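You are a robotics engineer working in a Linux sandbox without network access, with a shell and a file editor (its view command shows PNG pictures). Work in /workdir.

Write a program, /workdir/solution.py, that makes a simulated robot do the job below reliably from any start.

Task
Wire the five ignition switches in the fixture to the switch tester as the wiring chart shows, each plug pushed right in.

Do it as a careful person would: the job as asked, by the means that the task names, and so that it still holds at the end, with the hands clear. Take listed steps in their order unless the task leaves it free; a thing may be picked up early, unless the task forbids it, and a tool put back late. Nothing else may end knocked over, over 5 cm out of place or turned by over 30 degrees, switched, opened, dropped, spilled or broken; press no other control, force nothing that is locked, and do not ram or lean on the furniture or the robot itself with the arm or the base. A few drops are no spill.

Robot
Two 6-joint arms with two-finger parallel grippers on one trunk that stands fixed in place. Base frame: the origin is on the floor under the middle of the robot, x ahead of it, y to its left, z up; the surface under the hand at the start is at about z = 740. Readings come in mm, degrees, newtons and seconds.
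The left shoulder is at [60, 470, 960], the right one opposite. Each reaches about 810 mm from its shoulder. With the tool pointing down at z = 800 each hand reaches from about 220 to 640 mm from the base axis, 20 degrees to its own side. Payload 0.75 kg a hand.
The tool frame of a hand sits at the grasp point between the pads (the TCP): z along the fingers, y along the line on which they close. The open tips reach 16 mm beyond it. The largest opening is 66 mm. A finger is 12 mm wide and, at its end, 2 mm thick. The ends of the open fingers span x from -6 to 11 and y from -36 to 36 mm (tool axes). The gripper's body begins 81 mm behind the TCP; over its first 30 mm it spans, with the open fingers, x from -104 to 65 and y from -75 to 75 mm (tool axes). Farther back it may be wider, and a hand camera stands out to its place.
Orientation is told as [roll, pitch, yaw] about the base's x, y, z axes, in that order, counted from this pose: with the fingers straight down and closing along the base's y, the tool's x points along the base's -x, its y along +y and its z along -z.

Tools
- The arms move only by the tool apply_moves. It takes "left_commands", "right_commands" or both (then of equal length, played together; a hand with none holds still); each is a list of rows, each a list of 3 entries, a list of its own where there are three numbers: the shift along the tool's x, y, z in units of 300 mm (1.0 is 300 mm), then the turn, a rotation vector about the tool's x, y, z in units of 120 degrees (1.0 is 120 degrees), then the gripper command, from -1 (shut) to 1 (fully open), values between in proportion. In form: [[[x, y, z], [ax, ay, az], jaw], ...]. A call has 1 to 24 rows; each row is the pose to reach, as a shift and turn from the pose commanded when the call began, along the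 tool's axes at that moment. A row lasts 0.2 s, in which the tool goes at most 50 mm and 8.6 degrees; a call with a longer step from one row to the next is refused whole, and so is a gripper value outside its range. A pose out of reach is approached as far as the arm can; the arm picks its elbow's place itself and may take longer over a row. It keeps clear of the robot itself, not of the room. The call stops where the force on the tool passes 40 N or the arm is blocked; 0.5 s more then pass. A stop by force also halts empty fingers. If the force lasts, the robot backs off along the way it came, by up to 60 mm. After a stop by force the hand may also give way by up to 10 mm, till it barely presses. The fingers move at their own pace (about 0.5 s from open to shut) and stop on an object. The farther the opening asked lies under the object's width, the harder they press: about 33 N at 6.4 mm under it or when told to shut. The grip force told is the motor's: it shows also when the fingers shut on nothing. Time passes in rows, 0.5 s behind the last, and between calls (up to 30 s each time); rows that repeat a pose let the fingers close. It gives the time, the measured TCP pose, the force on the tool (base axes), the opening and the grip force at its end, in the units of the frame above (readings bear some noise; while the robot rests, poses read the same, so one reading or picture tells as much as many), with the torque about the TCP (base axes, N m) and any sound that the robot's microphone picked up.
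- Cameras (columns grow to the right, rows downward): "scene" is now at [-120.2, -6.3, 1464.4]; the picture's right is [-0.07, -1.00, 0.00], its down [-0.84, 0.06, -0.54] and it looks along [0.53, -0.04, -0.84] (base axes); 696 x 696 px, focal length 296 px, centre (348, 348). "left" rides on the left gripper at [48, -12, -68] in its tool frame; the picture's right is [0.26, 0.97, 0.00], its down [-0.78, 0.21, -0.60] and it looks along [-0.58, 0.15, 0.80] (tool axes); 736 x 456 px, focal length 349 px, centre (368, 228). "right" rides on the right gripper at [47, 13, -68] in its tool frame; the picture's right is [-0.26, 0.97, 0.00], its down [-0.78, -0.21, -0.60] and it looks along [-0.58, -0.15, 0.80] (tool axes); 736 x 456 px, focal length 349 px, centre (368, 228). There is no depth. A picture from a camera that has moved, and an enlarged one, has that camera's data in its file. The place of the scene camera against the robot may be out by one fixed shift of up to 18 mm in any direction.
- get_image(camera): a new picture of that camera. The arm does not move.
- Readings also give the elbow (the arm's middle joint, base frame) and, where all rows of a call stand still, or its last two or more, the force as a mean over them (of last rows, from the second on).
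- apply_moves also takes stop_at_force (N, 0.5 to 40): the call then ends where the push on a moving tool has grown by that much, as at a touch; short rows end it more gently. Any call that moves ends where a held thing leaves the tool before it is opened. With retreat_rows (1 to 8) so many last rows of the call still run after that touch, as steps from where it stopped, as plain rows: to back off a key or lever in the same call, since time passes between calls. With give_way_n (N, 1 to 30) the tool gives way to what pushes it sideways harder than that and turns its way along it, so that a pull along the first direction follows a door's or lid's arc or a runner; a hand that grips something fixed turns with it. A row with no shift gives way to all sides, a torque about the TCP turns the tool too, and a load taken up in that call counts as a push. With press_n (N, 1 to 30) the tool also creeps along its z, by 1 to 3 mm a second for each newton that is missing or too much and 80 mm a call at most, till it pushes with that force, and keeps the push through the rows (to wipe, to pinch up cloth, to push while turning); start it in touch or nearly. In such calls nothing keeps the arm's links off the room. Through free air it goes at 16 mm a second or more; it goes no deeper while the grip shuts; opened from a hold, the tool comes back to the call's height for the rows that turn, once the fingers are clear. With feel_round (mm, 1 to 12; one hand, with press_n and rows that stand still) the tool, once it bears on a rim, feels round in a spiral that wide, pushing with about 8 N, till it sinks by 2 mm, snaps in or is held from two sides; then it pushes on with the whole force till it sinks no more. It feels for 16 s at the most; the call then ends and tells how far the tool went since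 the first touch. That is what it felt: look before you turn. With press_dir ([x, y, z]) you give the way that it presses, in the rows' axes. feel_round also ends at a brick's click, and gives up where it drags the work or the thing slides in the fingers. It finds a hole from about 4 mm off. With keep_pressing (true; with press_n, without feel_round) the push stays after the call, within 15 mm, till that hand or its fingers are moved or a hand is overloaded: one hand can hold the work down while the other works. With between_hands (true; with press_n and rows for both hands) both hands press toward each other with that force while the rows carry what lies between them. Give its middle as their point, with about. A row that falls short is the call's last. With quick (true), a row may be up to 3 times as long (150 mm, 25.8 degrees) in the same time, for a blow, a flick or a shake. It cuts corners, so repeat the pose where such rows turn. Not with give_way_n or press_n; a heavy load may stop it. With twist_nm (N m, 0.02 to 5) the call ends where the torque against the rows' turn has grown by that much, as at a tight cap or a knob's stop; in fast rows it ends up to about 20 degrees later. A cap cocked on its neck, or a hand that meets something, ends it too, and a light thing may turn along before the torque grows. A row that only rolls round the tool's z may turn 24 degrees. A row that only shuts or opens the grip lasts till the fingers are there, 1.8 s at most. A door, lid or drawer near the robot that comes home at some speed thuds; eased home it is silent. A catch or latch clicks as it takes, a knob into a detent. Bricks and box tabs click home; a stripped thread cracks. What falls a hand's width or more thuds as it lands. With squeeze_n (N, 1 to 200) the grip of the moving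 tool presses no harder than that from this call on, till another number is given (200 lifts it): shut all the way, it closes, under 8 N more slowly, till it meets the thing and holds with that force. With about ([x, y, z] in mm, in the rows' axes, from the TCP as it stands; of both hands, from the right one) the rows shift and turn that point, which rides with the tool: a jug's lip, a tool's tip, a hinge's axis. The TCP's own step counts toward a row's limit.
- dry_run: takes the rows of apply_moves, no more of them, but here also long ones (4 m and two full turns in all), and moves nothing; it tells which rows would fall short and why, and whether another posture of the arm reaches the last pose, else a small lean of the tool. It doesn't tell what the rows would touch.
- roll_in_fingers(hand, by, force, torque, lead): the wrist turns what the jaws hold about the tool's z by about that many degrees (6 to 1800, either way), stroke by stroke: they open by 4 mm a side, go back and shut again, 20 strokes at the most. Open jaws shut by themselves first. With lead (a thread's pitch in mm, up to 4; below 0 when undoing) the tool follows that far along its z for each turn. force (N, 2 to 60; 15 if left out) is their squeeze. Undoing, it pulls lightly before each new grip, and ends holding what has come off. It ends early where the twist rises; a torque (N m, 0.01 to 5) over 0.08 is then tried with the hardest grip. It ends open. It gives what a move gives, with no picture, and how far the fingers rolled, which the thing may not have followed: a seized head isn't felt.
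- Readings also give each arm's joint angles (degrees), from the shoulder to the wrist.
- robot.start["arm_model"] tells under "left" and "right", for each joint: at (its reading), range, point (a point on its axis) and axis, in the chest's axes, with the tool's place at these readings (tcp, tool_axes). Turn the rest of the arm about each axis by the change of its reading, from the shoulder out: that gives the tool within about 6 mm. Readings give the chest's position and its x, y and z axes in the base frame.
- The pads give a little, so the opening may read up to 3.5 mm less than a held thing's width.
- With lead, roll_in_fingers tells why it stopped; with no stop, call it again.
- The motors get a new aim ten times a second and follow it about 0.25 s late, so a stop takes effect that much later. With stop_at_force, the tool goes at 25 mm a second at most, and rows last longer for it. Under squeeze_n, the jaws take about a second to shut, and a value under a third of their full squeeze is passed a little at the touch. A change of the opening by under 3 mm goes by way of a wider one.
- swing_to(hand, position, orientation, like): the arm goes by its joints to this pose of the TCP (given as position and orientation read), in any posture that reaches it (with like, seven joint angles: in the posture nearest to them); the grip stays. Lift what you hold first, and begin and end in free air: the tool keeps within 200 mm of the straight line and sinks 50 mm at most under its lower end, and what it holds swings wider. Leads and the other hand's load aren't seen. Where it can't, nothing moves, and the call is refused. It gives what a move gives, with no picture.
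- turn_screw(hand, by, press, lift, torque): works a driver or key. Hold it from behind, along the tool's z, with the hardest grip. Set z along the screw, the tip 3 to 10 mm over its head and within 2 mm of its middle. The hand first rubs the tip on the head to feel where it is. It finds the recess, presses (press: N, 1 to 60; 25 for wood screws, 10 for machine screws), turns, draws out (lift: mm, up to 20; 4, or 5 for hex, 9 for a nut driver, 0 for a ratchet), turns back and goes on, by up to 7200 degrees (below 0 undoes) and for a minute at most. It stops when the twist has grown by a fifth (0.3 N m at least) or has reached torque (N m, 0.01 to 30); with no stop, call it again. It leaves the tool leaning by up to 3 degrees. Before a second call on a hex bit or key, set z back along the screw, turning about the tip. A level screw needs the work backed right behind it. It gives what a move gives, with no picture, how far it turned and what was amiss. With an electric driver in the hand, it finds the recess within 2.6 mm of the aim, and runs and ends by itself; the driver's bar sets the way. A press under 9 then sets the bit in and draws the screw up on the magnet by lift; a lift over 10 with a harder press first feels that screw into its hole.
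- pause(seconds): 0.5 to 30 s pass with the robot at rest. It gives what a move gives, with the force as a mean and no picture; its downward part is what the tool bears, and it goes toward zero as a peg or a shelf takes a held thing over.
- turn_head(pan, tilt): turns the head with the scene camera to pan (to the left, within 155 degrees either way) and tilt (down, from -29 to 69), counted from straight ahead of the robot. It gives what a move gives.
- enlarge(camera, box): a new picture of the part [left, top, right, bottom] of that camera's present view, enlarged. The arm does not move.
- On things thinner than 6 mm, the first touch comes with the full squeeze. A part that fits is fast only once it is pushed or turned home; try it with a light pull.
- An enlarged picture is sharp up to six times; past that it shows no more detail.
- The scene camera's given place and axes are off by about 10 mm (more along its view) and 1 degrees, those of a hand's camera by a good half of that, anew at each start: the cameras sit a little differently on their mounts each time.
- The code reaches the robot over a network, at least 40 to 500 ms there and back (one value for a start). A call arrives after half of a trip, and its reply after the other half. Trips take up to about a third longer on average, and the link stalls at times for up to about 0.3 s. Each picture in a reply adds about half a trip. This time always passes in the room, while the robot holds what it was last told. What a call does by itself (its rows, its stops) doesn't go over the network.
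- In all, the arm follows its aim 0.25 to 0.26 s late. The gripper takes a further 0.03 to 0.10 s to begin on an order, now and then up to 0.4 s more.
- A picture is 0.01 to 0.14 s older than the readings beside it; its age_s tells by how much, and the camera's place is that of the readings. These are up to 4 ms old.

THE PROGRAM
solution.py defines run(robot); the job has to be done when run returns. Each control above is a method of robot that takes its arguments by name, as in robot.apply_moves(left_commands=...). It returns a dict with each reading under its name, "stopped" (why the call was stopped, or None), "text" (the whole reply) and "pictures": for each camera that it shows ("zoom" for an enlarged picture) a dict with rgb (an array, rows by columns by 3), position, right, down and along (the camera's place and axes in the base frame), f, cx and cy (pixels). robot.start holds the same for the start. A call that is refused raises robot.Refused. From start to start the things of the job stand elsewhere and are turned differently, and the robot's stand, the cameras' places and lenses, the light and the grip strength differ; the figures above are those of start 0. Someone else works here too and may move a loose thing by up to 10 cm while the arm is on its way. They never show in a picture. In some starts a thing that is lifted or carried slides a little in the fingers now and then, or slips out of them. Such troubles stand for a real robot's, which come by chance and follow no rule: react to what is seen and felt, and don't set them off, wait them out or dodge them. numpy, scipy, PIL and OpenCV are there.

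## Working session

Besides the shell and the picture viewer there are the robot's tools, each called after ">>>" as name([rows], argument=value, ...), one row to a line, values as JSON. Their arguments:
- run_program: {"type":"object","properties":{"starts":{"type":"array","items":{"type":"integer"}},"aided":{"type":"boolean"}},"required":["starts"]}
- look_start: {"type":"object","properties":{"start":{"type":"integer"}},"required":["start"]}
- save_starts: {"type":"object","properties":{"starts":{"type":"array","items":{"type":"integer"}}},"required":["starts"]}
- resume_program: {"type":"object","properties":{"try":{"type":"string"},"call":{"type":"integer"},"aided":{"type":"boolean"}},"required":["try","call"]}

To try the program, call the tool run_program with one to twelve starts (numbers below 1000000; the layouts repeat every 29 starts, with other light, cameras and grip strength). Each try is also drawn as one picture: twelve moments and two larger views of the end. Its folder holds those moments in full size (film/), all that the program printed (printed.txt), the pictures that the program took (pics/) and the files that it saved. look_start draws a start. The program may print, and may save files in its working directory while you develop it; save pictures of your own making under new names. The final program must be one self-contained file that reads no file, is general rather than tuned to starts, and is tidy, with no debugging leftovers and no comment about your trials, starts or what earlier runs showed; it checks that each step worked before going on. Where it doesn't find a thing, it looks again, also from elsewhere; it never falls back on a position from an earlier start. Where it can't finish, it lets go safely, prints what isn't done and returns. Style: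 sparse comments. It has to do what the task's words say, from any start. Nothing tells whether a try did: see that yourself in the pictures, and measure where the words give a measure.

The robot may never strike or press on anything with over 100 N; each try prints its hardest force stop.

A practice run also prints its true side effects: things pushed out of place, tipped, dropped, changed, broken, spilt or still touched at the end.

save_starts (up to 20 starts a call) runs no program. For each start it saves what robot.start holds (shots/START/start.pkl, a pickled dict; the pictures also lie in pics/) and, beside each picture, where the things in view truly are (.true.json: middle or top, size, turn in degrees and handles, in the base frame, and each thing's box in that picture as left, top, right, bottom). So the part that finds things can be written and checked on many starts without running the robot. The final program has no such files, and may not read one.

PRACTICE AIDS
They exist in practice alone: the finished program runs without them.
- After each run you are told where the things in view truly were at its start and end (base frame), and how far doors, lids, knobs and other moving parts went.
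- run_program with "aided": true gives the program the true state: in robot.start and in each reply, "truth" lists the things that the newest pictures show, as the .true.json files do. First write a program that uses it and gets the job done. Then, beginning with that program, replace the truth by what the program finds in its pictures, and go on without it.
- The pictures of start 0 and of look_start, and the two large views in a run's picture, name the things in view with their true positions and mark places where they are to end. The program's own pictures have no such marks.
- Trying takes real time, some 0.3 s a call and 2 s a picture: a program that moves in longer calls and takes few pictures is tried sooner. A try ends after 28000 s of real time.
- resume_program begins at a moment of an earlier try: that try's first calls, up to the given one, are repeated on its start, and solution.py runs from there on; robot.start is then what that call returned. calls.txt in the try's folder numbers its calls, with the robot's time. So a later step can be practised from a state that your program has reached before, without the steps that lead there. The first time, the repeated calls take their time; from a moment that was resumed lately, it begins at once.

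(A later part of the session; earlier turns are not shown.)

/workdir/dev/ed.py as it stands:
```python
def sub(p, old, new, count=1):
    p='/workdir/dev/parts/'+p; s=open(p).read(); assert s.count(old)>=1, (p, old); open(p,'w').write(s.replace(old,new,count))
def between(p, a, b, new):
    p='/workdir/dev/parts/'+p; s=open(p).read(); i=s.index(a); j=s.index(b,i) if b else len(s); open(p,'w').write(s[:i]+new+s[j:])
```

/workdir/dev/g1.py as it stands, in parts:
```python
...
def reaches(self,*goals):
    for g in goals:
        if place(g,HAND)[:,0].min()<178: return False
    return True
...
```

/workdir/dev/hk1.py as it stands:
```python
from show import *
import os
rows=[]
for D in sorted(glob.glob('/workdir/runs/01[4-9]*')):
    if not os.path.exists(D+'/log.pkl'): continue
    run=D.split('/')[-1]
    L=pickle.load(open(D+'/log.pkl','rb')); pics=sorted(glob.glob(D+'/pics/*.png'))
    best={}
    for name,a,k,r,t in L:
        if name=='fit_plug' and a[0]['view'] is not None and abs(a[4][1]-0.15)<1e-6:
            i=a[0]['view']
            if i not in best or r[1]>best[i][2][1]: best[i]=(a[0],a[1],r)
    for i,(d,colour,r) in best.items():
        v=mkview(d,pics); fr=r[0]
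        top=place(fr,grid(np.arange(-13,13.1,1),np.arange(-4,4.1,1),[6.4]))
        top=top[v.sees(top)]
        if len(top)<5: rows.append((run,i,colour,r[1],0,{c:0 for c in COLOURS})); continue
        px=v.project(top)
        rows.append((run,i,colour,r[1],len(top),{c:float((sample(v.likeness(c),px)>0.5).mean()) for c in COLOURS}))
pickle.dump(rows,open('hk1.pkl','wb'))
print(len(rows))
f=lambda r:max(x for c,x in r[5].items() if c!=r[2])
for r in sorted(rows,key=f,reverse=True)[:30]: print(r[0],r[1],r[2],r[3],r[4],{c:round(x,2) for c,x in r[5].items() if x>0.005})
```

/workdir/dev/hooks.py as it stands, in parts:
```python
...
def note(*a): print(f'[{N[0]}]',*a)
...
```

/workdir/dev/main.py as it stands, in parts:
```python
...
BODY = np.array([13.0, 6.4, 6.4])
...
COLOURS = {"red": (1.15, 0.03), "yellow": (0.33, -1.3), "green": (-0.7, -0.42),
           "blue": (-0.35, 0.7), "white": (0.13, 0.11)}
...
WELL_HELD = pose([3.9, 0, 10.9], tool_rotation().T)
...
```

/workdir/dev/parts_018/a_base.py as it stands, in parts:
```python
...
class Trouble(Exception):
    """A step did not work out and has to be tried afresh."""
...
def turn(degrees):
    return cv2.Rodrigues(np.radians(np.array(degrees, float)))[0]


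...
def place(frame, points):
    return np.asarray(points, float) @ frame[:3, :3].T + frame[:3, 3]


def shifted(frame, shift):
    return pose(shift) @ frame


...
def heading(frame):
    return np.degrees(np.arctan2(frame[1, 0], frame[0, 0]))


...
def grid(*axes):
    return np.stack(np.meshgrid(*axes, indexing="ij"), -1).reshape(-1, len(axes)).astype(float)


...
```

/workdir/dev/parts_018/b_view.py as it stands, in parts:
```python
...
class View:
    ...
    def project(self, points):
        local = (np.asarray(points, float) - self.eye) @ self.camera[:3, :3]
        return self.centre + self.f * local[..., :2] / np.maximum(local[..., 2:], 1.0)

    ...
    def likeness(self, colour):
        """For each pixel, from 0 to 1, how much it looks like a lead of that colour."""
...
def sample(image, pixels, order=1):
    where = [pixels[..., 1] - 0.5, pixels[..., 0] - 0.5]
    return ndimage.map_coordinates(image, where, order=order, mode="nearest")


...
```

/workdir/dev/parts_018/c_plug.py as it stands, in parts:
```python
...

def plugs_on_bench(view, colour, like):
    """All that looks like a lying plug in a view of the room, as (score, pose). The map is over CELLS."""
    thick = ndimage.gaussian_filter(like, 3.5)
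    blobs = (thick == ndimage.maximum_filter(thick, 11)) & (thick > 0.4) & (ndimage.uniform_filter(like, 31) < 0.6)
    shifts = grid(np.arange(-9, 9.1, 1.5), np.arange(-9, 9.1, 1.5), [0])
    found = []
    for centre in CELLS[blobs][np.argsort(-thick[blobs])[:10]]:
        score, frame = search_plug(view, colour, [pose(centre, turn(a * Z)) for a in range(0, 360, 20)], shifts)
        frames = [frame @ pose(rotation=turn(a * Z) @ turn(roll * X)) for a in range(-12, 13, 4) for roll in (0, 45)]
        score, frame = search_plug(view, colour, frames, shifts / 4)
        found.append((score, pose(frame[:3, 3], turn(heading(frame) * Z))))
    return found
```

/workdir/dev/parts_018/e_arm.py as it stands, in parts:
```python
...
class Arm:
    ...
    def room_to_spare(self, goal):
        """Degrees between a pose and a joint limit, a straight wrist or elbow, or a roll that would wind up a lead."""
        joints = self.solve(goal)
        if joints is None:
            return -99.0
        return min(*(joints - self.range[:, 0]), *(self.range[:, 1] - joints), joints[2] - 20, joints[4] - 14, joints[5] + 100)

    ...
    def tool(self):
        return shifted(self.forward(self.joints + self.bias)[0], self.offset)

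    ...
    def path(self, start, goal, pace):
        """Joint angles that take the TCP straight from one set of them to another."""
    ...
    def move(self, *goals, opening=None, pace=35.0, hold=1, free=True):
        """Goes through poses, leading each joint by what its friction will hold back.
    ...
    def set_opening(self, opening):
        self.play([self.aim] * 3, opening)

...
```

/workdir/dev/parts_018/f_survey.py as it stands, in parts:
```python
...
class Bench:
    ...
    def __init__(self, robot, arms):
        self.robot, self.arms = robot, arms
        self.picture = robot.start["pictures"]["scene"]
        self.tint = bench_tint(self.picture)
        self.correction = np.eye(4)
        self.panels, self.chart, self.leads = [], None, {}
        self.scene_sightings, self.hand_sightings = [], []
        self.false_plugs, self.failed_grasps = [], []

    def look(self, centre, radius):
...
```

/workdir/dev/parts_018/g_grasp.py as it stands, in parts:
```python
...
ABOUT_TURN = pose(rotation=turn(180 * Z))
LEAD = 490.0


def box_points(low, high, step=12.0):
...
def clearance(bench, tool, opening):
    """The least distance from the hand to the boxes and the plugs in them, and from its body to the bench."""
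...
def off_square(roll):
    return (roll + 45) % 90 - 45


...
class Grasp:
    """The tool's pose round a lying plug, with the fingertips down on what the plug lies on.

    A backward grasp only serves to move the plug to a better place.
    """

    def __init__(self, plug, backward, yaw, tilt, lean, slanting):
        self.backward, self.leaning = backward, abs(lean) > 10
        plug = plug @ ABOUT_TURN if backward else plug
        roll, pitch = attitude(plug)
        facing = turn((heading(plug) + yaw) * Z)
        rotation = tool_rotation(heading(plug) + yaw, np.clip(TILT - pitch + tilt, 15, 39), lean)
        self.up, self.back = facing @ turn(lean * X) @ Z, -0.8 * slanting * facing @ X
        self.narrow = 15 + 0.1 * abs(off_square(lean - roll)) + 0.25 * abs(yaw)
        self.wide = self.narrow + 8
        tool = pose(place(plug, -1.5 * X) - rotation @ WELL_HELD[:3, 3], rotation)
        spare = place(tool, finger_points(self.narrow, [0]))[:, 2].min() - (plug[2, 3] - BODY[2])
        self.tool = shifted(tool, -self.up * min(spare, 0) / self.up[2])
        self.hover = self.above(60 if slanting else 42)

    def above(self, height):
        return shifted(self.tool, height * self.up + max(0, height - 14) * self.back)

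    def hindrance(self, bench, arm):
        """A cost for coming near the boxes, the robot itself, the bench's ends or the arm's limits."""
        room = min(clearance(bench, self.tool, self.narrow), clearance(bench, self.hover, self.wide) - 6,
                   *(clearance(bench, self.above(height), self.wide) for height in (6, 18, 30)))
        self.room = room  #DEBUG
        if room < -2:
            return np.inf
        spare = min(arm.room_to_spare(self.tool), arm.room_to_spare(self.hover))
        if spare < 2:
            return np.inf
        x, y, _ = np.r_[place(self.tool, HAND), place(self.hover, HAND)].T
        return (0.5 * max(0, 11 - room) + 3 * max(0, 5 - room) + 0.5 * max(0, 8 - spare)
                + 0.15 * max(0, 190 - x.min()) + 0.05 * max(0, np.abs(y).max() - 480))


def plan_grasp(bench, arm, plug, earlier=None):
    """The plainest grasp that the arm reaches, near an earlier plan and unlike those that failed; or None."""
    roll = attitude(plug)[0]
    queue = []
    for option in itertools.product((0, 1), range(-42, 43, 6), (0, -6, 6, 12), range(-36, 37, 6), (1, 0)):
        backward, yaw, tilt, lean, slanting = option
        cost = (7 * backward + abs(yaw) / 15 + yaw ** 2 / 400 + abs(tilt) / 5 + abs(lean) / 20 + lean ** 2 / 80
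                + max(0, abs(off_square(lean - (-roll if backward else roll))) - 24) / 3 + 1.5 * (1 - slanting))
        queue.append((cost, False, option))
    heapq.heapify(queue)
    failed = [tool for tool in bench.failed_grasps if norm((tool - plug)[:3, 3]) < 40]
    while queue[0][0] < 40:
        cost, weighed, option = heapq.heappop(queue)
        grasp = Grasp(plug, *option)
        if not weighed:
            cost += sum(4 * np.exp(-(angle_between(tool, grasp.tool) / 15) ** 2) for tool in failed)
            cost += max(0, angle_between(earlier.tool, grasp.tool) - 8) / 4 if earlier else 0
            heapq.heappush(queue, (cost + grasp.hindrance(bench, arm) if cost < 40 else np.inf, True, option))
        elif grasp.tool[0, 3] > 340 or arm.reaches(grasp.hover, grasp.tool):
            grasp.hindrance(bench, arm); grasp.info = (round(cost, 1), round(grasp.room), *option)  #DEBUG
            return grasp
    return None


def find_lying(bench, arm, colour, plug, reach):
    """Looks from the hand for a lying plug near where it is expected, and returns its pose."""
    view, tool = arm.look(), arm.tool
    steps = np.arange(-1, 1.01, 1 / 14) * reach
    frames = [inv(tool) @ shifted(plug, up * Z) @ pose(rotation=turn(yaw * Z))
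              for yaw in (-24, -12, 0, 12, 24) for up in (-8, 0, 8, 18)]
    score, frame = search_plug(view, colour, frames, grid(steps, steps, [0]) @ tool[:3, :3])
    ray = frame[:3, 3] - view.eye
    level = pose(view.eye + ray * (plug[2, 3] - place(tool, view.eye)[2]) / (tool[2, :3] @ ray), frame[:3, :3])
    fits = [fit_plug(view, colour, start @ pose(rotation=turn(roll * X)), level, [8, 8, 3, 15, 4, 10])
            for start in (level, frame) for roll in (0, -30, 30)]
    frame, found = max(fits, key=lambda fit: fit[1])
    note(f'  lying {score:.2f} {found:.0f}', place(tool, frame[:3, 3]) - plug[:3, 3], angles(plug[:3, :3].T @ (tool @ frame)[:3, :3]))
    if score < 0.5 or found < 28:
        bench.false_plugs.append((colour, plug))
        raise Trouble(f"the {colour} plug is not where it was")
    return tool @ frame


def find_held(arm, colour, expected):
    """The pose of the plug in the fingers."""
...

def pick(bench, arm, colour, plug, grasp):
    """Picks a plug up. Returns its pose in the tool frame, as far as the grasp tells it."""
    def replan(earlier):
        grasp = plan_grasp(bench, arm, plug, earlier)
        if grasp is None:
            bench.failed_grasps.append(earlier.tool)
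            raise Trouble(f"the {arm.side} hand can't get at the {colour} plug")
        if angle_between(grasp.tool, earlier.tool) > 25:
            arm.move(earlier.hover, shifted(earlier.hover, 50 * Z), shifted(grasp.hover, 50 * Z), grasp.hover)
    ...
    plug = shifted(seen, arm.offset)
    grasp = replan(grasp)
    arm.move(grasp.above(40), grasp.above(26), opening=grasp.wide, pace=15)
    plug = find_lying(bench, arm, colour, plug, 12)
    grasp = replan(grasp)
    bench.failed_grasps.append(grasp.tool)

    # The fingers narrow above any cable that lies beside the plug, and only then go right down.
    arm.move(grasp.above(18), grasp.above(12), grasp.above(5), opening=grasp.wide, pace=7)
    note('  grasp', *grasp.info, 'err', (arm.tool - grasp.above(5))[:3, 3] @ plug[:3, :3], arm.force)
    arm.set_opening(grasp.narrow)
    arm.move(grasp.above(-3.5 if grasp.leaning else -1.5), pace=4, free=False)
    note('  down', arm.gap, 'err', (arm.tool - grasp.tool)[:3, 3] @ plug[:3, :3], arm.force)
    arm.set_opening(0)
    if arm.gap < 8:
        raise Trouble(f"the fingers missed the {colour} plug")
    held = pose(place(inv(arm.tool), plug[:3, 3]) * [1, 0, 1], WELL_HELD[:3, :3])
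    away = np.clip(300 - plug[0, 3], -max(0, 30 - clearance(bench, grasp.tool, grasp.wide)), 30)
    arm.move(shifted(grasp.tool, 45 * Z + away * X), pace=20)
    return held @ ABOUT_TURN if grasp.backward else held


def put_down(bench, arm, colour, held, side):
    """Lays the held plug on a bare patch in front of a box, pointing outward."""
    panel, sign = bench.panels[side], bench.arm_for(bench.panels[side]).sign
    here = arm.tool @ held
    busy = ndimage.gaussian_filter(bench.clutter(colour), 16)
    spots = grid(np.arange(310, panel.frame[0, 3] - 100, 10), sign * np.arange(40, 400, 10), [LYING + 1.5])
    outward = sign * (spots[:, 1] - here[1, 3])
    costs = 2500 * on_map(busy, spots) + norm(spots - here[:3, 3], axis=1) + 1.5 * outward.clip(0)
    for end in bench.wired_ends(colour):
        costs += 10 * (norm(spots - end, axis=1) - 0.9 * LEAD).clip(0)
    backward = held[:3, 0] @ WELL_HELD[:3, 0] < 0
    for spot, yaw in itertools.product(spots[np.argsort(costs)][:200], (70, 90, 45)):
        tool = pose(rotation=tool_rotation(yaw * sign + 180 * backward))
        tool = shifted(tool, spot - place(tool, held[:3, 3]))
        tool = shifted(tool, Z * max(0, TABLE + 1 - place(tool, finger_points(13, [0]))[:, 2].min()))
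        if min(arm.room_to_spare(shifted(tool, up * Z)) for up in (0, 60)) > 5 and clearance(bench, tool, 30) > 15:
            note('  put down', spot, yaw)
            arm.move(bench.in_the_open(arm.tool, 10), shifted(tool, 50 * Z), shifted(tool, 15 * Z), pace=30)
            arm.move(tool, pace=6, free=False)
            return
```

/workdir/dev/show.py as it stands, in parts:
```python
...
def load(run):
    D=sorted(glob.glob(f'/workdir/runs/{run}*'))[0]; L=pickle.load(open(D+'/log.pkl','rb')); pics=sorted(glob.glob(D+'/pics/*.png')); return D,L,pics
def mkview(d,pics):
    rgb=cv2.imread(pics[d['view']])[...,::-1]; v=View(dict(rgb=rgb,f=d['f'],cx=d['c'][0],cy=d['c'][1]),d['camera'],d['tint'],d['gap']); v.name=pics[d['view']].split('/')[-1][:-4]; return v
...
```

View /workdir/view/a.png

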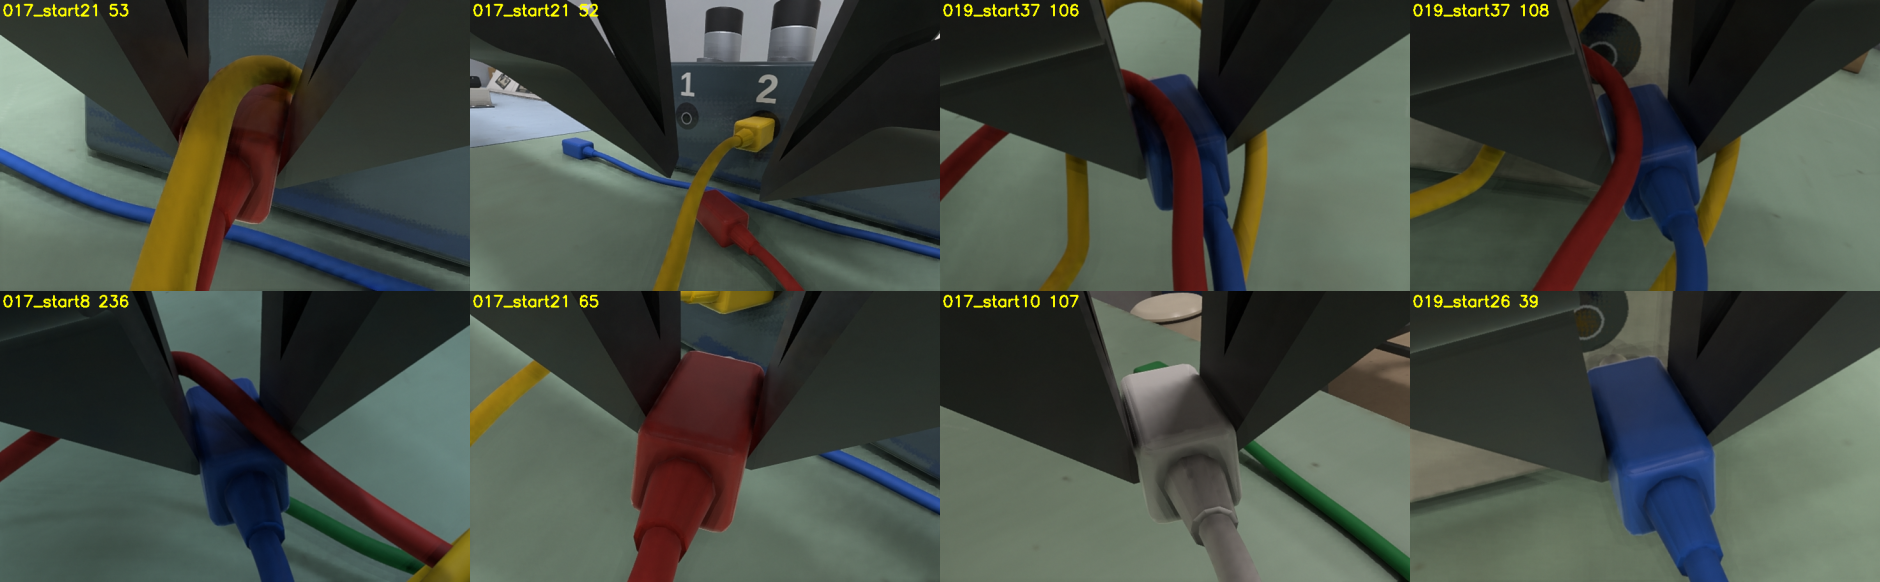

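```bash
cd /workdir; grep -hE "TROUBLE" runs/01[6-9]*/log.txt | sed -E 's/^\[[0-9]+\] //; s/(red|yellow|green|blue|white)/C/; s/(left|right)/S/' | cut -c1-90 | sort | uniq -c | sort -rn; grep -E "picked up anew|not where|missed|not seen|slipped|not in the fingers|did not go in|lies badly" runs/01[6-9]*/log.txt | grep TROUBLE | cut -c6-110; grep -E "pop|thud|stopped" runs/01[6-9]*/log.txt | cut -c6-140
```

```text
     19 TROUBLE neither hand can get at the C plug
      9 TROUBLE the C plug lies badly in the fingers
      6 TROUBLE the C plug has to be picked up anew
      2 TROUBLE the S arm was stopped: out of reach
      2 TROUBLE the C plug is not where it was
      1 TROUBLE the sockets were not seen from the hand
      1 TROUBLE the C plug was not seen in the fingers
016_start2/log.txt:[76] TROUBLE the yellow plug has to be picked up anew
016_start3/log.txt:[72] TROUBLE the white plug has to be picked up anew
017_start10/log.txt:[54] TROUBLE the blue plug lies badly in the fingers
017_start10/log.txt:[81] TROUBLE the red plug lies badly in the fingers
017_start10/log.txt:[100] TROUBLE the white plug lies badly in the fingers
017_start14/log.txt:[127] TROUBLE the green plug lies badly in the fingers
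017_start21/log.txt:[53] TROUBLE the red plug was not seen in the fingers
017_start21/log.txt:[67] TROUBLE the red plug lies badly in the fingers
017_start27/log.txt:[21] TROUBLE the yellow plug lies badly in the fingers
017_start8/log.txt:[146] TROUBLE the blue plug is not where it was
017_start8/log.txt:[236] TROUBLE the blue plug lies badly in the fingers
017_start8/log.txt:[253] TROUBLE the blue plug lies badly in the fingers
019_start26/log.txt:[30] TROUBLE the blue plug has to be picked up anew
019_start31/log.txt:[70] TROUBLE the yellow plug has to be picked up anew
019_start37/log.txt:[79] TROUBLE the sockets were not seen from the hand
019_start37/log.txt:[92] TROUBLE the blue plug is not where it was
019_start37/log.txt:[145] TROUBLE the yellow plug has to be picked up anew
019_start40/log.txt:[76] TROUBLE the green plug lies badly in the fingers
019_start40/log.txt:[102] TROUBLE the white plug has to be picked up anew
017_start14/log.txt:[114]   because the left arm was stopped: out of reach
017_start14/log.txt:[114] TROUBLE the left arm was stopped: out of reach
017_start14/log.txt:[120]   because the left arm was stopped: out of reach
017_start14/log.txt:[120] TROUBLE the left arm was stopped: out of reach
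017_start8/log.txt:   !! call 513 t 1284.4 None ['heard: pop']
019_start37/log.txt:   !! call 210 t 362.4 None ['heard: pop, pop, pop']
```

```bash
cd /workdir && for f in "016_start2 76" "016_start3 72" "019_start26 30" "019_start31 70" "019_start37 145" "019_start40 102"; do set -- $f; echo "== $1"; grep -E "^\[$2\]" runs/$1/log.txt | cut -c1-130; done; echo; grep -c "neither hand" runs/01[6-9]*/log.txt | grep -v ":0"; grep -E "^\[(10[5-9]|11[0-9]|12[0-8])\]" runs/017_start14/log.txt | grep -vE "depth|face" | cut -c1-170
```

```text
== 016_start2
[76]   lying 0.96 56 [ 0.5 -0.  -0.6] [-1.2 -0.1 -0.2]
[76]   grasp 8.5 44 1 0 0 0 0 err [-0.5  0.3  0.1] [-4.   5.8  3.3]
[76]   down 15.0 err [-1.6  0.1 -1.6] [-0.9  2.6  2.7]
[76]   because the yellow plug has to be picked up anew
[76]   put down [370.  140.  747.9] 90
[76] TROUBLE the yellow plug has to be picked up anew
== 016_start3
[72]   lying 0.97 71 [ 0.2 -0.2 -0.4] [ 1.2  0.2 -0.3]
[72]   grasp 8.1 8 0 0 0 6 1 err [-0.  -1.2  0.7] [-4.2 -3.6  3.3]
[72]   down 19.0 err [-0.2 -0.2 -2.5] [-0.4 -0.6  1.7]
[72]   because the white plug has to be picked up anew
[72]   put down [ 340.  -280.   747.9] 70
[72] TROUBLE the white plug has to be picked up anew
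== 019_start26
[30]   lying 0.94 62 [-0.7 -1.2  0.5] [ 0.8 -0.9 -0.6]
[30]   grasp 7.5 24 1 -6 0 0 1 err [-0.6 -1.3 -1.6] [-5.6 -2.6  2.6]
[30]   down 16.5 err [-2.2  0.4  1.1] [-6.5 -0.7  7.8]
[30]   because the blue plug has to be picked up anew
[30]   put down [ 430.  -170.   747.9] 90
[30] TROUBLE the blue plug has to be picked up anew
== 019_start31
[70]   lying 0.97 60 [ 0.3  0.  -0.4] [-0.4  0.3  0.1]
[70]   grasp 9.7 45 1 0 -6 0 0 err [ 1.7 -0.9 -3.4] [-0.6  4.   3.2]
[70]   down 15.0 err [ 0.7 -2.2 -2.2] [-3.3  6.9  7.6]
[70]   because the yellow plug has to be picked up anew
[70]   put down [370.  140.  747.9] 90
[70] TROUBLE the yellow plug has to be picked up anew
== 019_start37
[145]   lying 0.94 56 [-0.2 -0.1  0.6] [ 0.5  0.1 -0.1]
[145]   grasp 7.5 12 1 6 0 0 1 err [ 1.4  0.4 -1.6] [-5.6  8.2  3.1]
[145]   down 16.8 err [-0.2 -0.9  1.8] [-3.4  6.1  6.2]
[145]   because the yellow plug has to be picked up anew
[145]   put down [320.   40.  747.9] 90
[145] TROUBLE the yellow plug has to be picked up anew
== 019_start40
[102]   lying 0.77 56 [0.  0.9 1.2] [ 1.4 -1.2 -0.3]
[102]   grasp 8.2 44 1 -6 0 -6 1 err [-0.9  0.6 -1. ] [-0.1 -1.5  2.4]
[102]   down 16.8 err [-0.5 -0.9 -0.8] [-0.6  0.6  6.8]
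[102]   because the white plug has to be picked up anew
[102]   put down [ 310.  -110.   747.9] 90
[102] TROUBLE the white plug has to be picked up anew

runs/017_start8/log.txt:19
[105]   held 47 [ 1.2 -0.  -0.3] [ 0.2 -1.5 -1.6] gap 11.9
[106]   sight True [-38.6  -0.7  66.7] -> [-38.9  -0.2  66.5]
[107]   held 58 [ 1.8 -0.1 -0.9] [ 0.3 -4.4 -0.2] gap 11.8
[108]   sight True [-20.5  -1.6  -1.7] -> [-21.6  -2.   -0.9]
[108]   aim [-18.2  -1.1  -1. ] 0.43780565201717514 0.46152437825791215
[108]   aim [-13.6   0.4   0. ] 0.43780565201717514 0.46152437825791215
[108]   enter [-7.8  0.1 -0.6] [-9.9 -4.5  4.7]
[108]   push 5 [-6.7  0.1 -0.6] [-9.3 -3.4  2.5] []
[108]   push 9 [-4.2  0.  -0.5] [-9.9 -0.6  3.7] []
[108]   push 13 [-0.8  0.3 -0.3] [-13.6  -2.3   2.9] ['heard: snap']
[108]   more 17 [-0.2  0.  -0.5] [-22.5  -3.7   4.6] ['heard: snap']
[112] green 0 [231.5 125.6 746.4] 76
[112]   dry left hand would fall short: row 2 (row 2: the arm would meet the robot's body; short by 6.0 mm and 0.0 degrees; no clear posture r
[113]   lying 1.00 74 [-1.9 -1.6  2.3] [-0.1  1.6  2.4]
[114]   lying 1.00 72 [-0.2  0.2 -1.1] [ 0.3 -0.6 -0.1]
[114]   grasp 5.9 37 0 12 0 6 1 err [ 0.8 -1.2  3.5] [ 2.1  0.8 10.5]
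[114]   because the left arm was stopped: out of reach
[114] TROUBLE the left arm was stopped: out of reach
[118] green 0 [231.5 125.6 746.4] 76
[119]   lying 0.99 67 [-2.2  0.   0.9] [0.2 0.2 1.8]
[120]   lying 1.00 65 [ 0.3 -0.7  0.1] [-0.2 -0.   0.1]
[120]   grasp 8.3 34 0 0 0 12 1 err [ 0.4  0.5 -0.8] [ 1.1 -0.5  5.8]
[120]   because the left arm was stopped: out of reach
[120] TROUBLE the left arm was stopped: out of reach
[124] green 0 [231.5 125.6 746.4] 76
[125]   lying 1.00 80 [-2.3 -1.2  1.5] [3.5 0.2 1.7]
[126]   lying 1.00 72 [ 0.6 -0.6  0.6] [2.4 2.3 1.7]
[126]   grasp 8.1 39 0 30 0 12 1 err [ 0.7  0.7 -1.6] [ 1.2 -1.9  2.4]
[126]   down 23.3 err [ 2.7  3.  -0.8] [-4.3 10.8 12.6]
[127]   held 46 [-5.7 -0.2 -0.3] [-0.8 -0.5 -0.2] gap 11.9
[127]   because the green plug lies badly in the fingers
[127]   put down [320.  100.  747.9] 70
[127] TROUBLE the green plug lies badly in the fingers
```

```bash
cd /workdir/dev && cat > hk2.py <<'EOF'
from show import *
import os
from multiprocessing import Pool
def cov(v,colour,fr,xs,ys):
    px=v.project(place(fr,grid(xs,ys,[6.4])))
    return {c:float((sample(v.likeness(c),px)>0.5).mean()) for c in COLOURS if c!=colour}
def one(D):
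    rows=[]
    run=D.split('/')[-1]
    L=pickle.load(open(D+'/log.pkl','rb')); pics=sorted(glob.glob(D+'/pics/*.png'))
    best={}
    for name,a,k,r,t in L:
        if name=='fit_plug' and a[0]['view'] is not None and a[0]['gap'] is not None:
            i=a[0]['view']
            if i not in best or r[1]>best[i][2][1]: best[i]=(a[0],a[1],r,abs(a[4][1]-0.15)<1e-6)
    for i,(d,colour,r,held) in best.items():
        v=mkview(d,pics)
        if held: rows.append(('held',run,i,colour,r[1],cov(v,colour,WELL_HELD,np.arange(-7,7),np.arange(-3,4))))
        else: rows.append(('lying',run,i,colour,r[1],cov(v,colour,r[0],np.arange(-11,11),np.arange(-4,5))))
    return rows
Ds=[D for D in sorted(glob.glob('/workdir/runs/01[6-9]*')) if os.path.exists(D+'/log.pkl')]
rows=sum(Pool(os.cpu_count()).map(one,Ds),[])
f=lambda r:max(r[5].values())
for kind in ('held','lying'):
    rr=[r for r in rows if r[0]==kind]; print(kind,len(rr))
    for r in sorted(rr,key=f,reverse=True)[:16]: print(*r[1:5],{c:round(x,2) for c,x in r[5].items() if x>0.005})
EOF
nproc; time python3 hk2.py
```

```text
2
held 550
017_start21 53 red 14.5 {'yellow': 0.59}
017_start8 236 blue 33.5 {'red': 0.57}
019_start37 106 blue 35.0 {'red': 0.5}
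019_start37 76 blue 27.0 {'red': 0.47, 'yellow': 0.08}
019_start37 108 blue 41.0 {'red': 0.4}
017_start21 96 blue 41.0 {'white': 0.07}
016_start5 21 yellow 62.5 {'white': 0.05}
017_start16 54 yellow 50.0 {'white': 0.05}
017_start27 21 yellow 54.0 {'white': 0.04}
017_start21 94 blue 40.5 {'white': 0.03}
017_start21 118 green 48.0 {'white': 0.03}
016_start3 111 red 47.0 {'white': 0.02}
016_start5 23 yellow 67.0 {'white': 0.01}
017_start10 54 blue 54.0 {'white': 0.01}
017_start21 65 red 49.0 {'white': 0.01}
019_start37 128 red 44.5 {'white': 0.01}
lying 527
019_start37 105 blue 41.0 {'red': 0.45}
017_start8 235 blue 40.5 {'red': 0.1, 'yellow': 0.4, 'white': 0.01}
019_start37 104 blue 45.0 {'red': 0.4}
019_start37 92 blue 20.0 {'red': 0.39, 'yellow': 0.15}
017_start8 251 blue 53.0 {'yellow': 0.35, 'white': 0.01}
017_start21 51 red 57.0 {'yellow': 0.18}
019_start37 75 blue 42.5 {'red': 0.17}
019_start37 74 blue 33.0 {'red': 0.15}
017_start8 146 blue 25.0 {'red': 0.11}
017_start8 234 blue 47.0 {'red': 0.1, 'yellow': 0.08}
017_start8 252 blue 29.5 {'yellow': 0.04, 'white': 0.02}
017_start21 52 red 54.0 {'yellow': 0.02}
016_start2 19 blue 75.5 {}
016_start2 20 blue 73.0 {}
016_start2 29 blue 69.5 {}
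016_start2 30 blue 67.5 {}
real	1m27.137s
user	2m48.080s
sys	0m1.051s
```

```bash
cd /workdir/dev && cat ed.py && python3 - <<'EOF'
from ed import *
sub('c_plug', '''def plugs_on_bench(view, colour, like):''', '''def covered(view, colour, plug):
    """The share of a plug's top that is hidden by other leads."""
    pixels = view.project(place(plug, grid(np.arange(-9, 10), np.arange(-3.5, 4), [BODY[2]])))
    return np.mean(np.max([sample(view.likeness(other), pixels) for other in COLOURS if other != colour], 0) > 0.5)


def plugs_on_bench(view, colour, like):''') if False else None
EOF
```

```text
def sub(p, old, new, count=1):
    p='/workdir/dev/parts/'+p; s=open(p).read(); assert s.count(old)>=1, (p, old); open(p,'w').write(s.replace(old,new,count))
def between(p, a, b, new):
    p='/workdir/dev/parts/'+p; s=open(p).read(); i=s.index(a); j=s.index(b,i) if b else len(s); open(p,'w').write(s[:i]+new+s[j:])
```

```bash
cd /workdir/dev && python3 - <<'EOF'
from ed import *
sub('c_plug.py', '''def plugs_on_bench(view, colour, like):''', '''def covered(view, colour, plug):
    """The share of a plug's top that is hidden by other leads."""
    pixels = view.project(place(plug, grid(np.arange(-8, 9), np.arange(-3, 4), [BODY[2]])))
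    return np.mean(np.max([sample(view.likeness(other), pixels) for other in COLOURS if other != colour], 0) > 0.5)


def plugs_on_bench(view, colour, like):''')
sub('f_survey.py', '''        self.false_plugs, self.failed_grasps = [], []
''', '''        self.false_plugs, self.buried_plugs, self.failed_grasps, self.snagged = [], [], [], []
''')
sub('g_grasp.py', '''    A backward grasp only serves to move the plug to a better place.
    """

    def __init__(self, plug, backward, yaw, tilt, lean, slanting):''', '''    A backward grasp only serves to move the plug to a better place. A sliding one comes in low from behind
    and leaves the same way, which draws the plug out from under other leads.
    """

    def __init__(self, plug, backward, yaw, tilt, lean, slanting, sliding):''')
sub('g_grasp.py', '''        self.hover = self.above(60 if slanting else 42)
''', '''        self.hover = self.above(60 if slanting else 42)
        self.way_in, self.way_out = [self.above(18), self.above(12)], self.tool
        if sliding:
            behind = -turn(heading(plug) * Z) @ X
            *self.way_in, self.way_out = (shifted(self.tool, distance * behind + height * self.up)
                                          for distance, height in ((45, 26), (45, 7), (60, 4)))
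''')
sub('g_grasp.py', '''        room = min(clearance(bench, self.tool, self.narrow), clearance(bench, self.hover, self.wide) - 6,
                   *(clearance(bench, self.above(height), self.wide) for height in (6, 18, 30)))
''', '''        room = min(clearance(bench, self.hover, self.wide) - 6,
                   *(clearance(bench, tool, self.narrow) for tool in (self.tool, self.way_out)),
                   *(clearance(bench, tool, self.wide) for tool in (self.above(30), *self.way_in, self.above(6))))
''')
sub('g_grasp.py', '''        spare = min(arm.room_to_spare(self.tool), arm.room_to_spare(self.hover))
''', '''        spare = min(map(arm.room_to_spare, (self.tool, self.hover, self.way_out)))
''')
between('g_grasp.py', '''    queue = []
    for option in itertools.product((0, 1), range(-42''', '''    heapq.heapify(queue)''', '''    buried = any(norm((other - plug)[:3, 3]) < 30 for other in bench.buried_plugs)
    buried = buried or FORCE_SLIDE  #DEBUG
    queue = []
    for option in itertools.product((0, 1), range(-42, 43, 6), (0, -6, 6, 12), range(-36, 37, 6), (1, 0), {0, buried}):
        backward, yaw, tilt, lean, slanting, sliding = option
        cost = (7 * backward + abs(yaw) / 15 + yaw ** 2 / 400 + abs(tilt) / 5 + abs(lean) / 20 + lean ** 2 / 80
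                + max(0, abs(off_square(lean - (-roll if backward else roll))) - 24) / 3
                + 1.5 * (1 - slanting) + 12 * (buried - sliding))
        queue.append((cost, False, option))
''')
sub('g_grasp.py', '''        elif grasp.tool[0, 3] > 340 or arm.reaches(grasp.hover, grasp.tool):''',
 '''        elif min(grasp.tool[0, 3], grasp.way_out[0, 3]) > 340 or arm.reaches(grasp.hover, grasp.tool, grasp.way_out):''')
sub('g_grasp.py', '''        raise Trouble(f"the {colour} plug is not where it was")
''', '''        raise Trouble(f"the {colour} plug is not where it was")
    if covered(view, colour, frame) > 0.05:
        note('  BURIED', covered(view, colour, frame))
        bench.buried_plugs.append(tool @ frame)
''')
sub('g_grasp.py', '''    arm.move(grasp.above(18), grasp.above(12), grasp.above(5), opening=grasp.wide, pace=7)''',
 '''    arm.move(*grasp.way_in, grasp.above(5), opening=grasp.wide, pace=7)''')
between('g_grasp.py', '''    away = np.clip(300 - plug[0, 3]''', '''def put_down(''', '''    lift(bench, arm, colour, grasp)
    return held @ ABOUT_TURN if grasp.backward else held


''')
sub('g_grasp.py', '''def pick(bench, arm, colour, plug, grasp):''', '''def lift(bench, arm, colour, grasp):
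    """Lifts a gripped plug a little, and lays it back if another lead has come up with it."""
    low = grasp.way_out
    if low is not grasp.tool:
        arm.move(low, pace=10, hold=0, free=False)
    away = np.clip(300 - low[0, 3], -max(0, 30 - clearance(bench, low, grasp.wide)), 30)
    arm.move(shifted(low, 45 * Z + away * X), pace=20)
    if bench.snagged.count(colour) < 3 and covered(arm.look(WELL_HELD[:3, 3], 90), colour, WELL_HELD) > 0.2:
        bench.snagged.append(colour)
        bench.buried_plugs.append(low)
        arm.move(shifted(low, 15 * Z), shifted(low, 2 * Z), pace=8, free=False)
        arm.set_opening(grasp.wide)
        raise Trouble(f"another lead lies over the {colour} plug")


def pick(bench, arm, colour, plug, grasp):''')
sub('g_grasp.py', '''LEAD = 490.0
''', '''LEAD = 490.0
FORCE_SLIDE = True  #DEBUG
''')
EOF
sh build.sh; cat wrapper.py | head -60; cat g1.py | head -30
```

```text
import sys; sys.path.insert(0,'/workdir/dev')
import hooks, traceback
import main as M
def run(robot):
    sys.stdout=open('log.txt','w')
    try: M.run(hooks.Spy(robot))
    except Exception: traceback.print_exc(file=sys.stdout)
    hooks.save(); sys.stdout.close(); sys.stdout=sys.__stdout__
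# offline grasp planning on true layouts
from show import *
import time,json
M.note=lambda *a:None
np.set_printoptions(precision=0,suppress=True,linewidth=200)
class R:
    def __init__(s,st): s.start=st
def reaches(self,*goals):
    for g in goals:
        if place(g,HAND)[:,0].min()<178: return False
    return True
Arm.reaches=reaches
for s in range(29):
    st=pickle.load(open(f'/workdir/shots/{s}/start.pkl','rb')); r=R(st); arms=[Arm(r,x) for x in ('left','right')]; b=Bench(r,arms)
    T=json.load(open(f'/workdir/shots/{s}/pics/000_scene.true.json'))['things']
    t=truth(s); out=[]
    P=pickle.load(open('panels.pkl','rb'))[s]
    b.panels=[Panel(f) for f in P]
    for c in COLOURS:
        lead=[x for x in T if x['name']==c+' lead'][0]; ends=np.array(lead['corners'])
        for p in t['plugs'][c]:
            e=ends[np.argmin(norm(ends-p,axis=1))]; d=p-e; plug=pose([*p[:2],LYING],turn(np.degrees(np.arctan2(d[1],d[0]))*Z))
            arm=arms[int(p[1]<np.mean([q[1] for q in t['plugs'][c]]))]; t0=time.time(); g=plan_grasp(b,arm,plug); dt=time.time()-t0
            if g is None or g.info[0]>3: out.append(f'{c[0]}({p[0]:.0f},{p[1]:.0f},h{heading(plug):.0f}) {g and tuple(map(float,g.info[:1]))+g.info[1:]} {dt:.0f}s')
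    print(s,'; '.join(out))
```

```bash
cd /workdir && cp dev/wrapper.py solution.py && cat dev/sum.sh
```

```text
#!/bin/sh
# usage: sum.sh RUN   -> short digest of each start
for d in /workdir/runs/$1_*; do
  echo "== $(basename $d): picks $(grep -c ' grasp ' $d/log.txt) aims $(grep -c ' enter ' $d/log.txt) snaps $(grep -c ' more ' $d/log.txt)"
  grep -E "missing|because|PRESS|TROUBLE|END|NOTH|!!|Error|File|put down|DRAG|done" $d/log.txt | cut -c1-${2:-130} | head -${3:-25}
  grep depth $d/log.txt | tail -10 | sed -E 's/.*depth ([a-z]{1})[a-z]* [0-9.]+ [0-9]+ \[ *([-0-9.]+) .*\[ *[-0-9.]+ +([-0-9.]+) +([-0-9.]+) *\]/\1 \2 (\3,\4)/' | tr '\n' ' '; echo
done
```

>>> run_program(starts=[59])

```text
start 59: the program ran to its end; ended at 745 s after 422 calls; force stops 0; side effects: none; picture: runs/020_start59/film.png
truly, at the start (base frame, mm): red lead middle [380.0, -11.0, 744.0]; red plug middle [391.0, 260.0, 746.0], turned -100.0 degrees; red plug middle [411.0, -275.0, 746.0], turned -75.0 degrees; yellow lead middle [411.0, -160.0, 743.0]; yellow plug middle [422.0, 110.0, 747.0], turned -86.0 degrees; yellow plug middle [378.0, -430.0, 746.0], turned 134.0 degrees; green lead middle [309.0, -106.0, 743.0]; green plug middle [288.0, 165.0, 746.0], turned -141.0 degrees; green plug middle [330.0, -377.0, 746.0], turned -65.0 degrees; blue lead middle [460.0, 42.0, 743.0]; blue plug middle [448.0, 314.0, 746.0], turned 70.0 degrees; blue plug middle [460.0, -229.0, 746.0], turned 53.0 degrees; white lead middle [410.0, -29.0, 743.0]; white plug middle [463.0, 236.0, 746.0], turned -118.0 degrees; white plug middle [360.0, -292.0, 746.0], turned -136.0 degrees; switch fixture middle [572.0, 145.0, 797.0], turned -87.0 degrees
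truly, at the end (base frame, mm): red lead middle [426.0, 33.0, 759.0]; red plug middle [509.0, 241.0, 780.0], turned 92.0 degrees; red plug middle [531.0, -130.0, 780.0], turned 160.0 degrees; yellow lead middle [428.0, 2.0, 764.0]; yellow plug middle [511.0, 192.0, 779.0], turned -87.0 degrees; yellow plug middle [531.0, -80.0, 780.0], turned 122.0 degrees; green lead middle [417.0, -47.0, 758.0]; green plug middle [514.0, 142.0, 779.0], turned 12.0 degrees; green plug middle [531.0, -230.0, 780.0], turned 108.0 degrees; blue lead middle [429.0, -77.0, 756.0]; blue plug middle [518.0, 92.0, 780.0], turned -43.0 degrees; blue plug middle [531.0, -280.0, 780.0], turned -83.0 degrees; white lead middle [424.0, -68.0, 756.0]; white plug middle [521.0, 42.0, 780.0], turned -87.0 degrees; white plug middle [530.0, -180.0, 780.0], turned 170.0 degrees; dial hub middle [383.0, -550.0, 745.0], turned -90.0 degrees
```

```bash
cd /workdir && sh dev/sum.sh 020; grep -E "grasp|down|held|BURIED" runs/020_start59/log.txt | cut -c1-120 | head -50
```

```text
== 020_start59: picks 11 aims 11 snaps 11
[78]   because the yellow plug has to be picked up anew
[78]   put down [340.  120.  747.9] 70
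[78] TROUBLE the yellow plug has to be picked up anew
[126] PRESS [('green', 1)]
[142] END []
r 0.2 (-2.,-0.2) y -0.1 (-3.5,-0.7) g -0.6 (-1.2,0.2) b 0.2 (-1.8,-0.1) w 0.1 (-1.6,-1.1) r -0.4 (-0.4,0.2) y -0.3 (0.2,1.) g -0.5 (1.,-0.7) b -0.2 (-0.1,-1.1) w -0.3 (-1.6,1.4) 
[20]   grasp 0.8 12 0 0 0 -6 1 True err [-0.2 -0.7  1.5] [ 5.9 -5.1 -4.7]
[20]   down 16.8 err [1.7 1.3 0.1] [-7.5  5.9 12. ]
[22]   held 56 [ 0.1 -0.  -0.5] [ 0.6 -1.7  0.7] gap 12.3
[24]   held 58 [ 0.1  0.  -0.4] [ 0.5 -1.7  1. ] gap 12.3
[31]   grasp 0.0 17 0 0 0 0 1 True err [-0.2  1.7  0.5] [ 6.5  6.  -4.5]
[31]   down 14.6 err [ 2.6 -0.4 -0.3] [-6.6 -5.   9.1]
[33]   held 48 [ 0.4 -0.  -0.2] [-0.3 -2.1 -0.8] gap 12.2
[35]   held 52 [ 0.6  0.  -0.3] [ 0.3 -1.8 -1.3] gap 12.2
[42]   grasp 0.8 11 0 0 0 -6 1 True err [-0.  -0.6 -1.7] [ 7.1 -6.7 -4.1]
[42]   down 16.4 err [ 1.5  1.7 -1.3] [-7.3  4.7  7.1]
[44]   held 36 [ 1.5 -0.1 -0.2] [-0. -1. -0.] gap 11.8
[46]   held 52 [ 1.1 -0.1  0.1] [-0.3 -0.6  0.5] gap 11.8
[53]   grasp 4.5 40 0 0 0 6 1 True err [0.  1.7 0.1] [ 3.5  4.1 -3.6]
[53]   down 18.9 err [ 2.3 -2.9 -0.3] [-4.4 -3.7  4.1]
[55]   held 30 [ 8.8 -0.1 -1.7] [ 0.  -1.7 -1.7] gap 12.2
[57]   held 46 [ 9.  -0.2 -1.9] [ 0.2 -2.5 -1.9] gap 12.2
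[64]   grasp 0.0 39 0 0 0 0 1 True err [-0.5  0.4  1.8] [ 6.2  3.5 -3.8]
[64]   down 14.1 err [ 1.3 -0.7  1.5] [-7.5 -0.6 12.9]
[66]   held 50 [-0.6  0.  -0.5] [ 0.3  1.5 -1. ] gap 11.9
[68]   held 52 [-0.9  0.1 -0.4] [ 0.7  1.9 -1.3] gap 12.0
[70]   held 52 [-1.   0.1 -0.3] [ 0.6  2.1 -1.2] gap 11.9
[77]   grasp 3.0 21 0 0 0 12 1 True err [ 0.3  1.  -0.5] [ 6.7 -8.  -3.7]
[77]   down 18.2 err [ 1.1  4.5 -0. ] [ 0.8 -0.4  2.1]
[78]   put down [340.  120.  747.9] 70
[84]   grasp 0.0 41 0 0 0 0 1 True err [-0.3 -1.5  0.2] [ 3.5 -7.3 -5.6]
[84]   down 15.9 err [ 0.5 -0.4  0.3] [-3.1  5.   5.9]
[86]   held 52 [1.2 0.  2.3] [-0.9 -0.4  0.9] gap 12.1
[88]   held 54 [ 0.8 -0.1  2.7] [-0.7 -0.6  0.9] gap 12.1
[95]   grasp 0.0 39 0 0 0 0 1 True err [0.2 0.7 2.1] [ 5.9  5.9 -4.3]
[95]   down 14.1 err [ 1.6 -0.6  0.9] [-5.8 -3.2  9.2]
[97]   held 47 [-0.3  0.  -0.5] [ 0.1  0.2 -0.4] gap 12.1
[99]   held 50 [-0.3 -0.  -0.5] [ 0.4  0.3 -0.8] gap 12.1
[106]   grasp 0.0 36 0 0 0 0 1 True err [-1.4 -0.8  0.5] [ 4.5 -4.  -4.6]
[106]   down 14.7 err [0.7 0.4 2.1] [-3.7  1.4 11.9]
[108]   held 48 [-1.2 -0.  -0.2] [-0.5  2.7  0.7] gap 12.2
[110]   held 52 [-1.5 -0.1  0.1] [-0.4  2.6  0.9] gap 12.2
[112]   held 51 [-1.5 -0.   0. ] [-0.3  2.5  0.1] gap 12.1
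[119]   grasp 0.0 42 0 0 0 0 1 True err [-1.6  2.6  2.5] [ 3.9  3.8 -4.3]
[119]   down 15.3 err [0.7 1.3 0.9] [-1.8 -1.2 17.3]
[121]   held 42 [ 1.2 -0.1 -0.3] [-0.4 -2.2 -0.7] gap 12.0
[123]   held 48 [ 0.9 -0.  -0.1] [ 0.2 -1.2 -1.2] gap 12.0
[129]   held 52 [ 1.8 -0.1  1.8] [ 0.6 -4.3 -0.3] gap 12.0
[135]   grasp 0.0 40 0 0 0 0 1 True err [-1.4 -1.4  0.8] [ 4.  -6.3 -4.1]
[135]   down 15.0 err [ 0.6 -0.3  0.5] [ 0.3 -1.2  9.5]
[137]   held 48 [ 0.4  0.  -0.5] [-0.2  0.  -0.4] gap 12.0
[139]   held 50 [ 0.7  0.1 -0.6] [-0.7 -0.   0.3] gap 12.0
```

```bash
cd /workdir/dev && python3 - <<'EOF'
from ed import *
sub('g_grasp.py','FORCE_SLIDE = True  #DEBUG\n','')
sub('g_grasp.py','    buried = buried or FORCE_SLIDE  #DEBUG\n','')
EOF
sh build.sh
```

```text
(no output)
```

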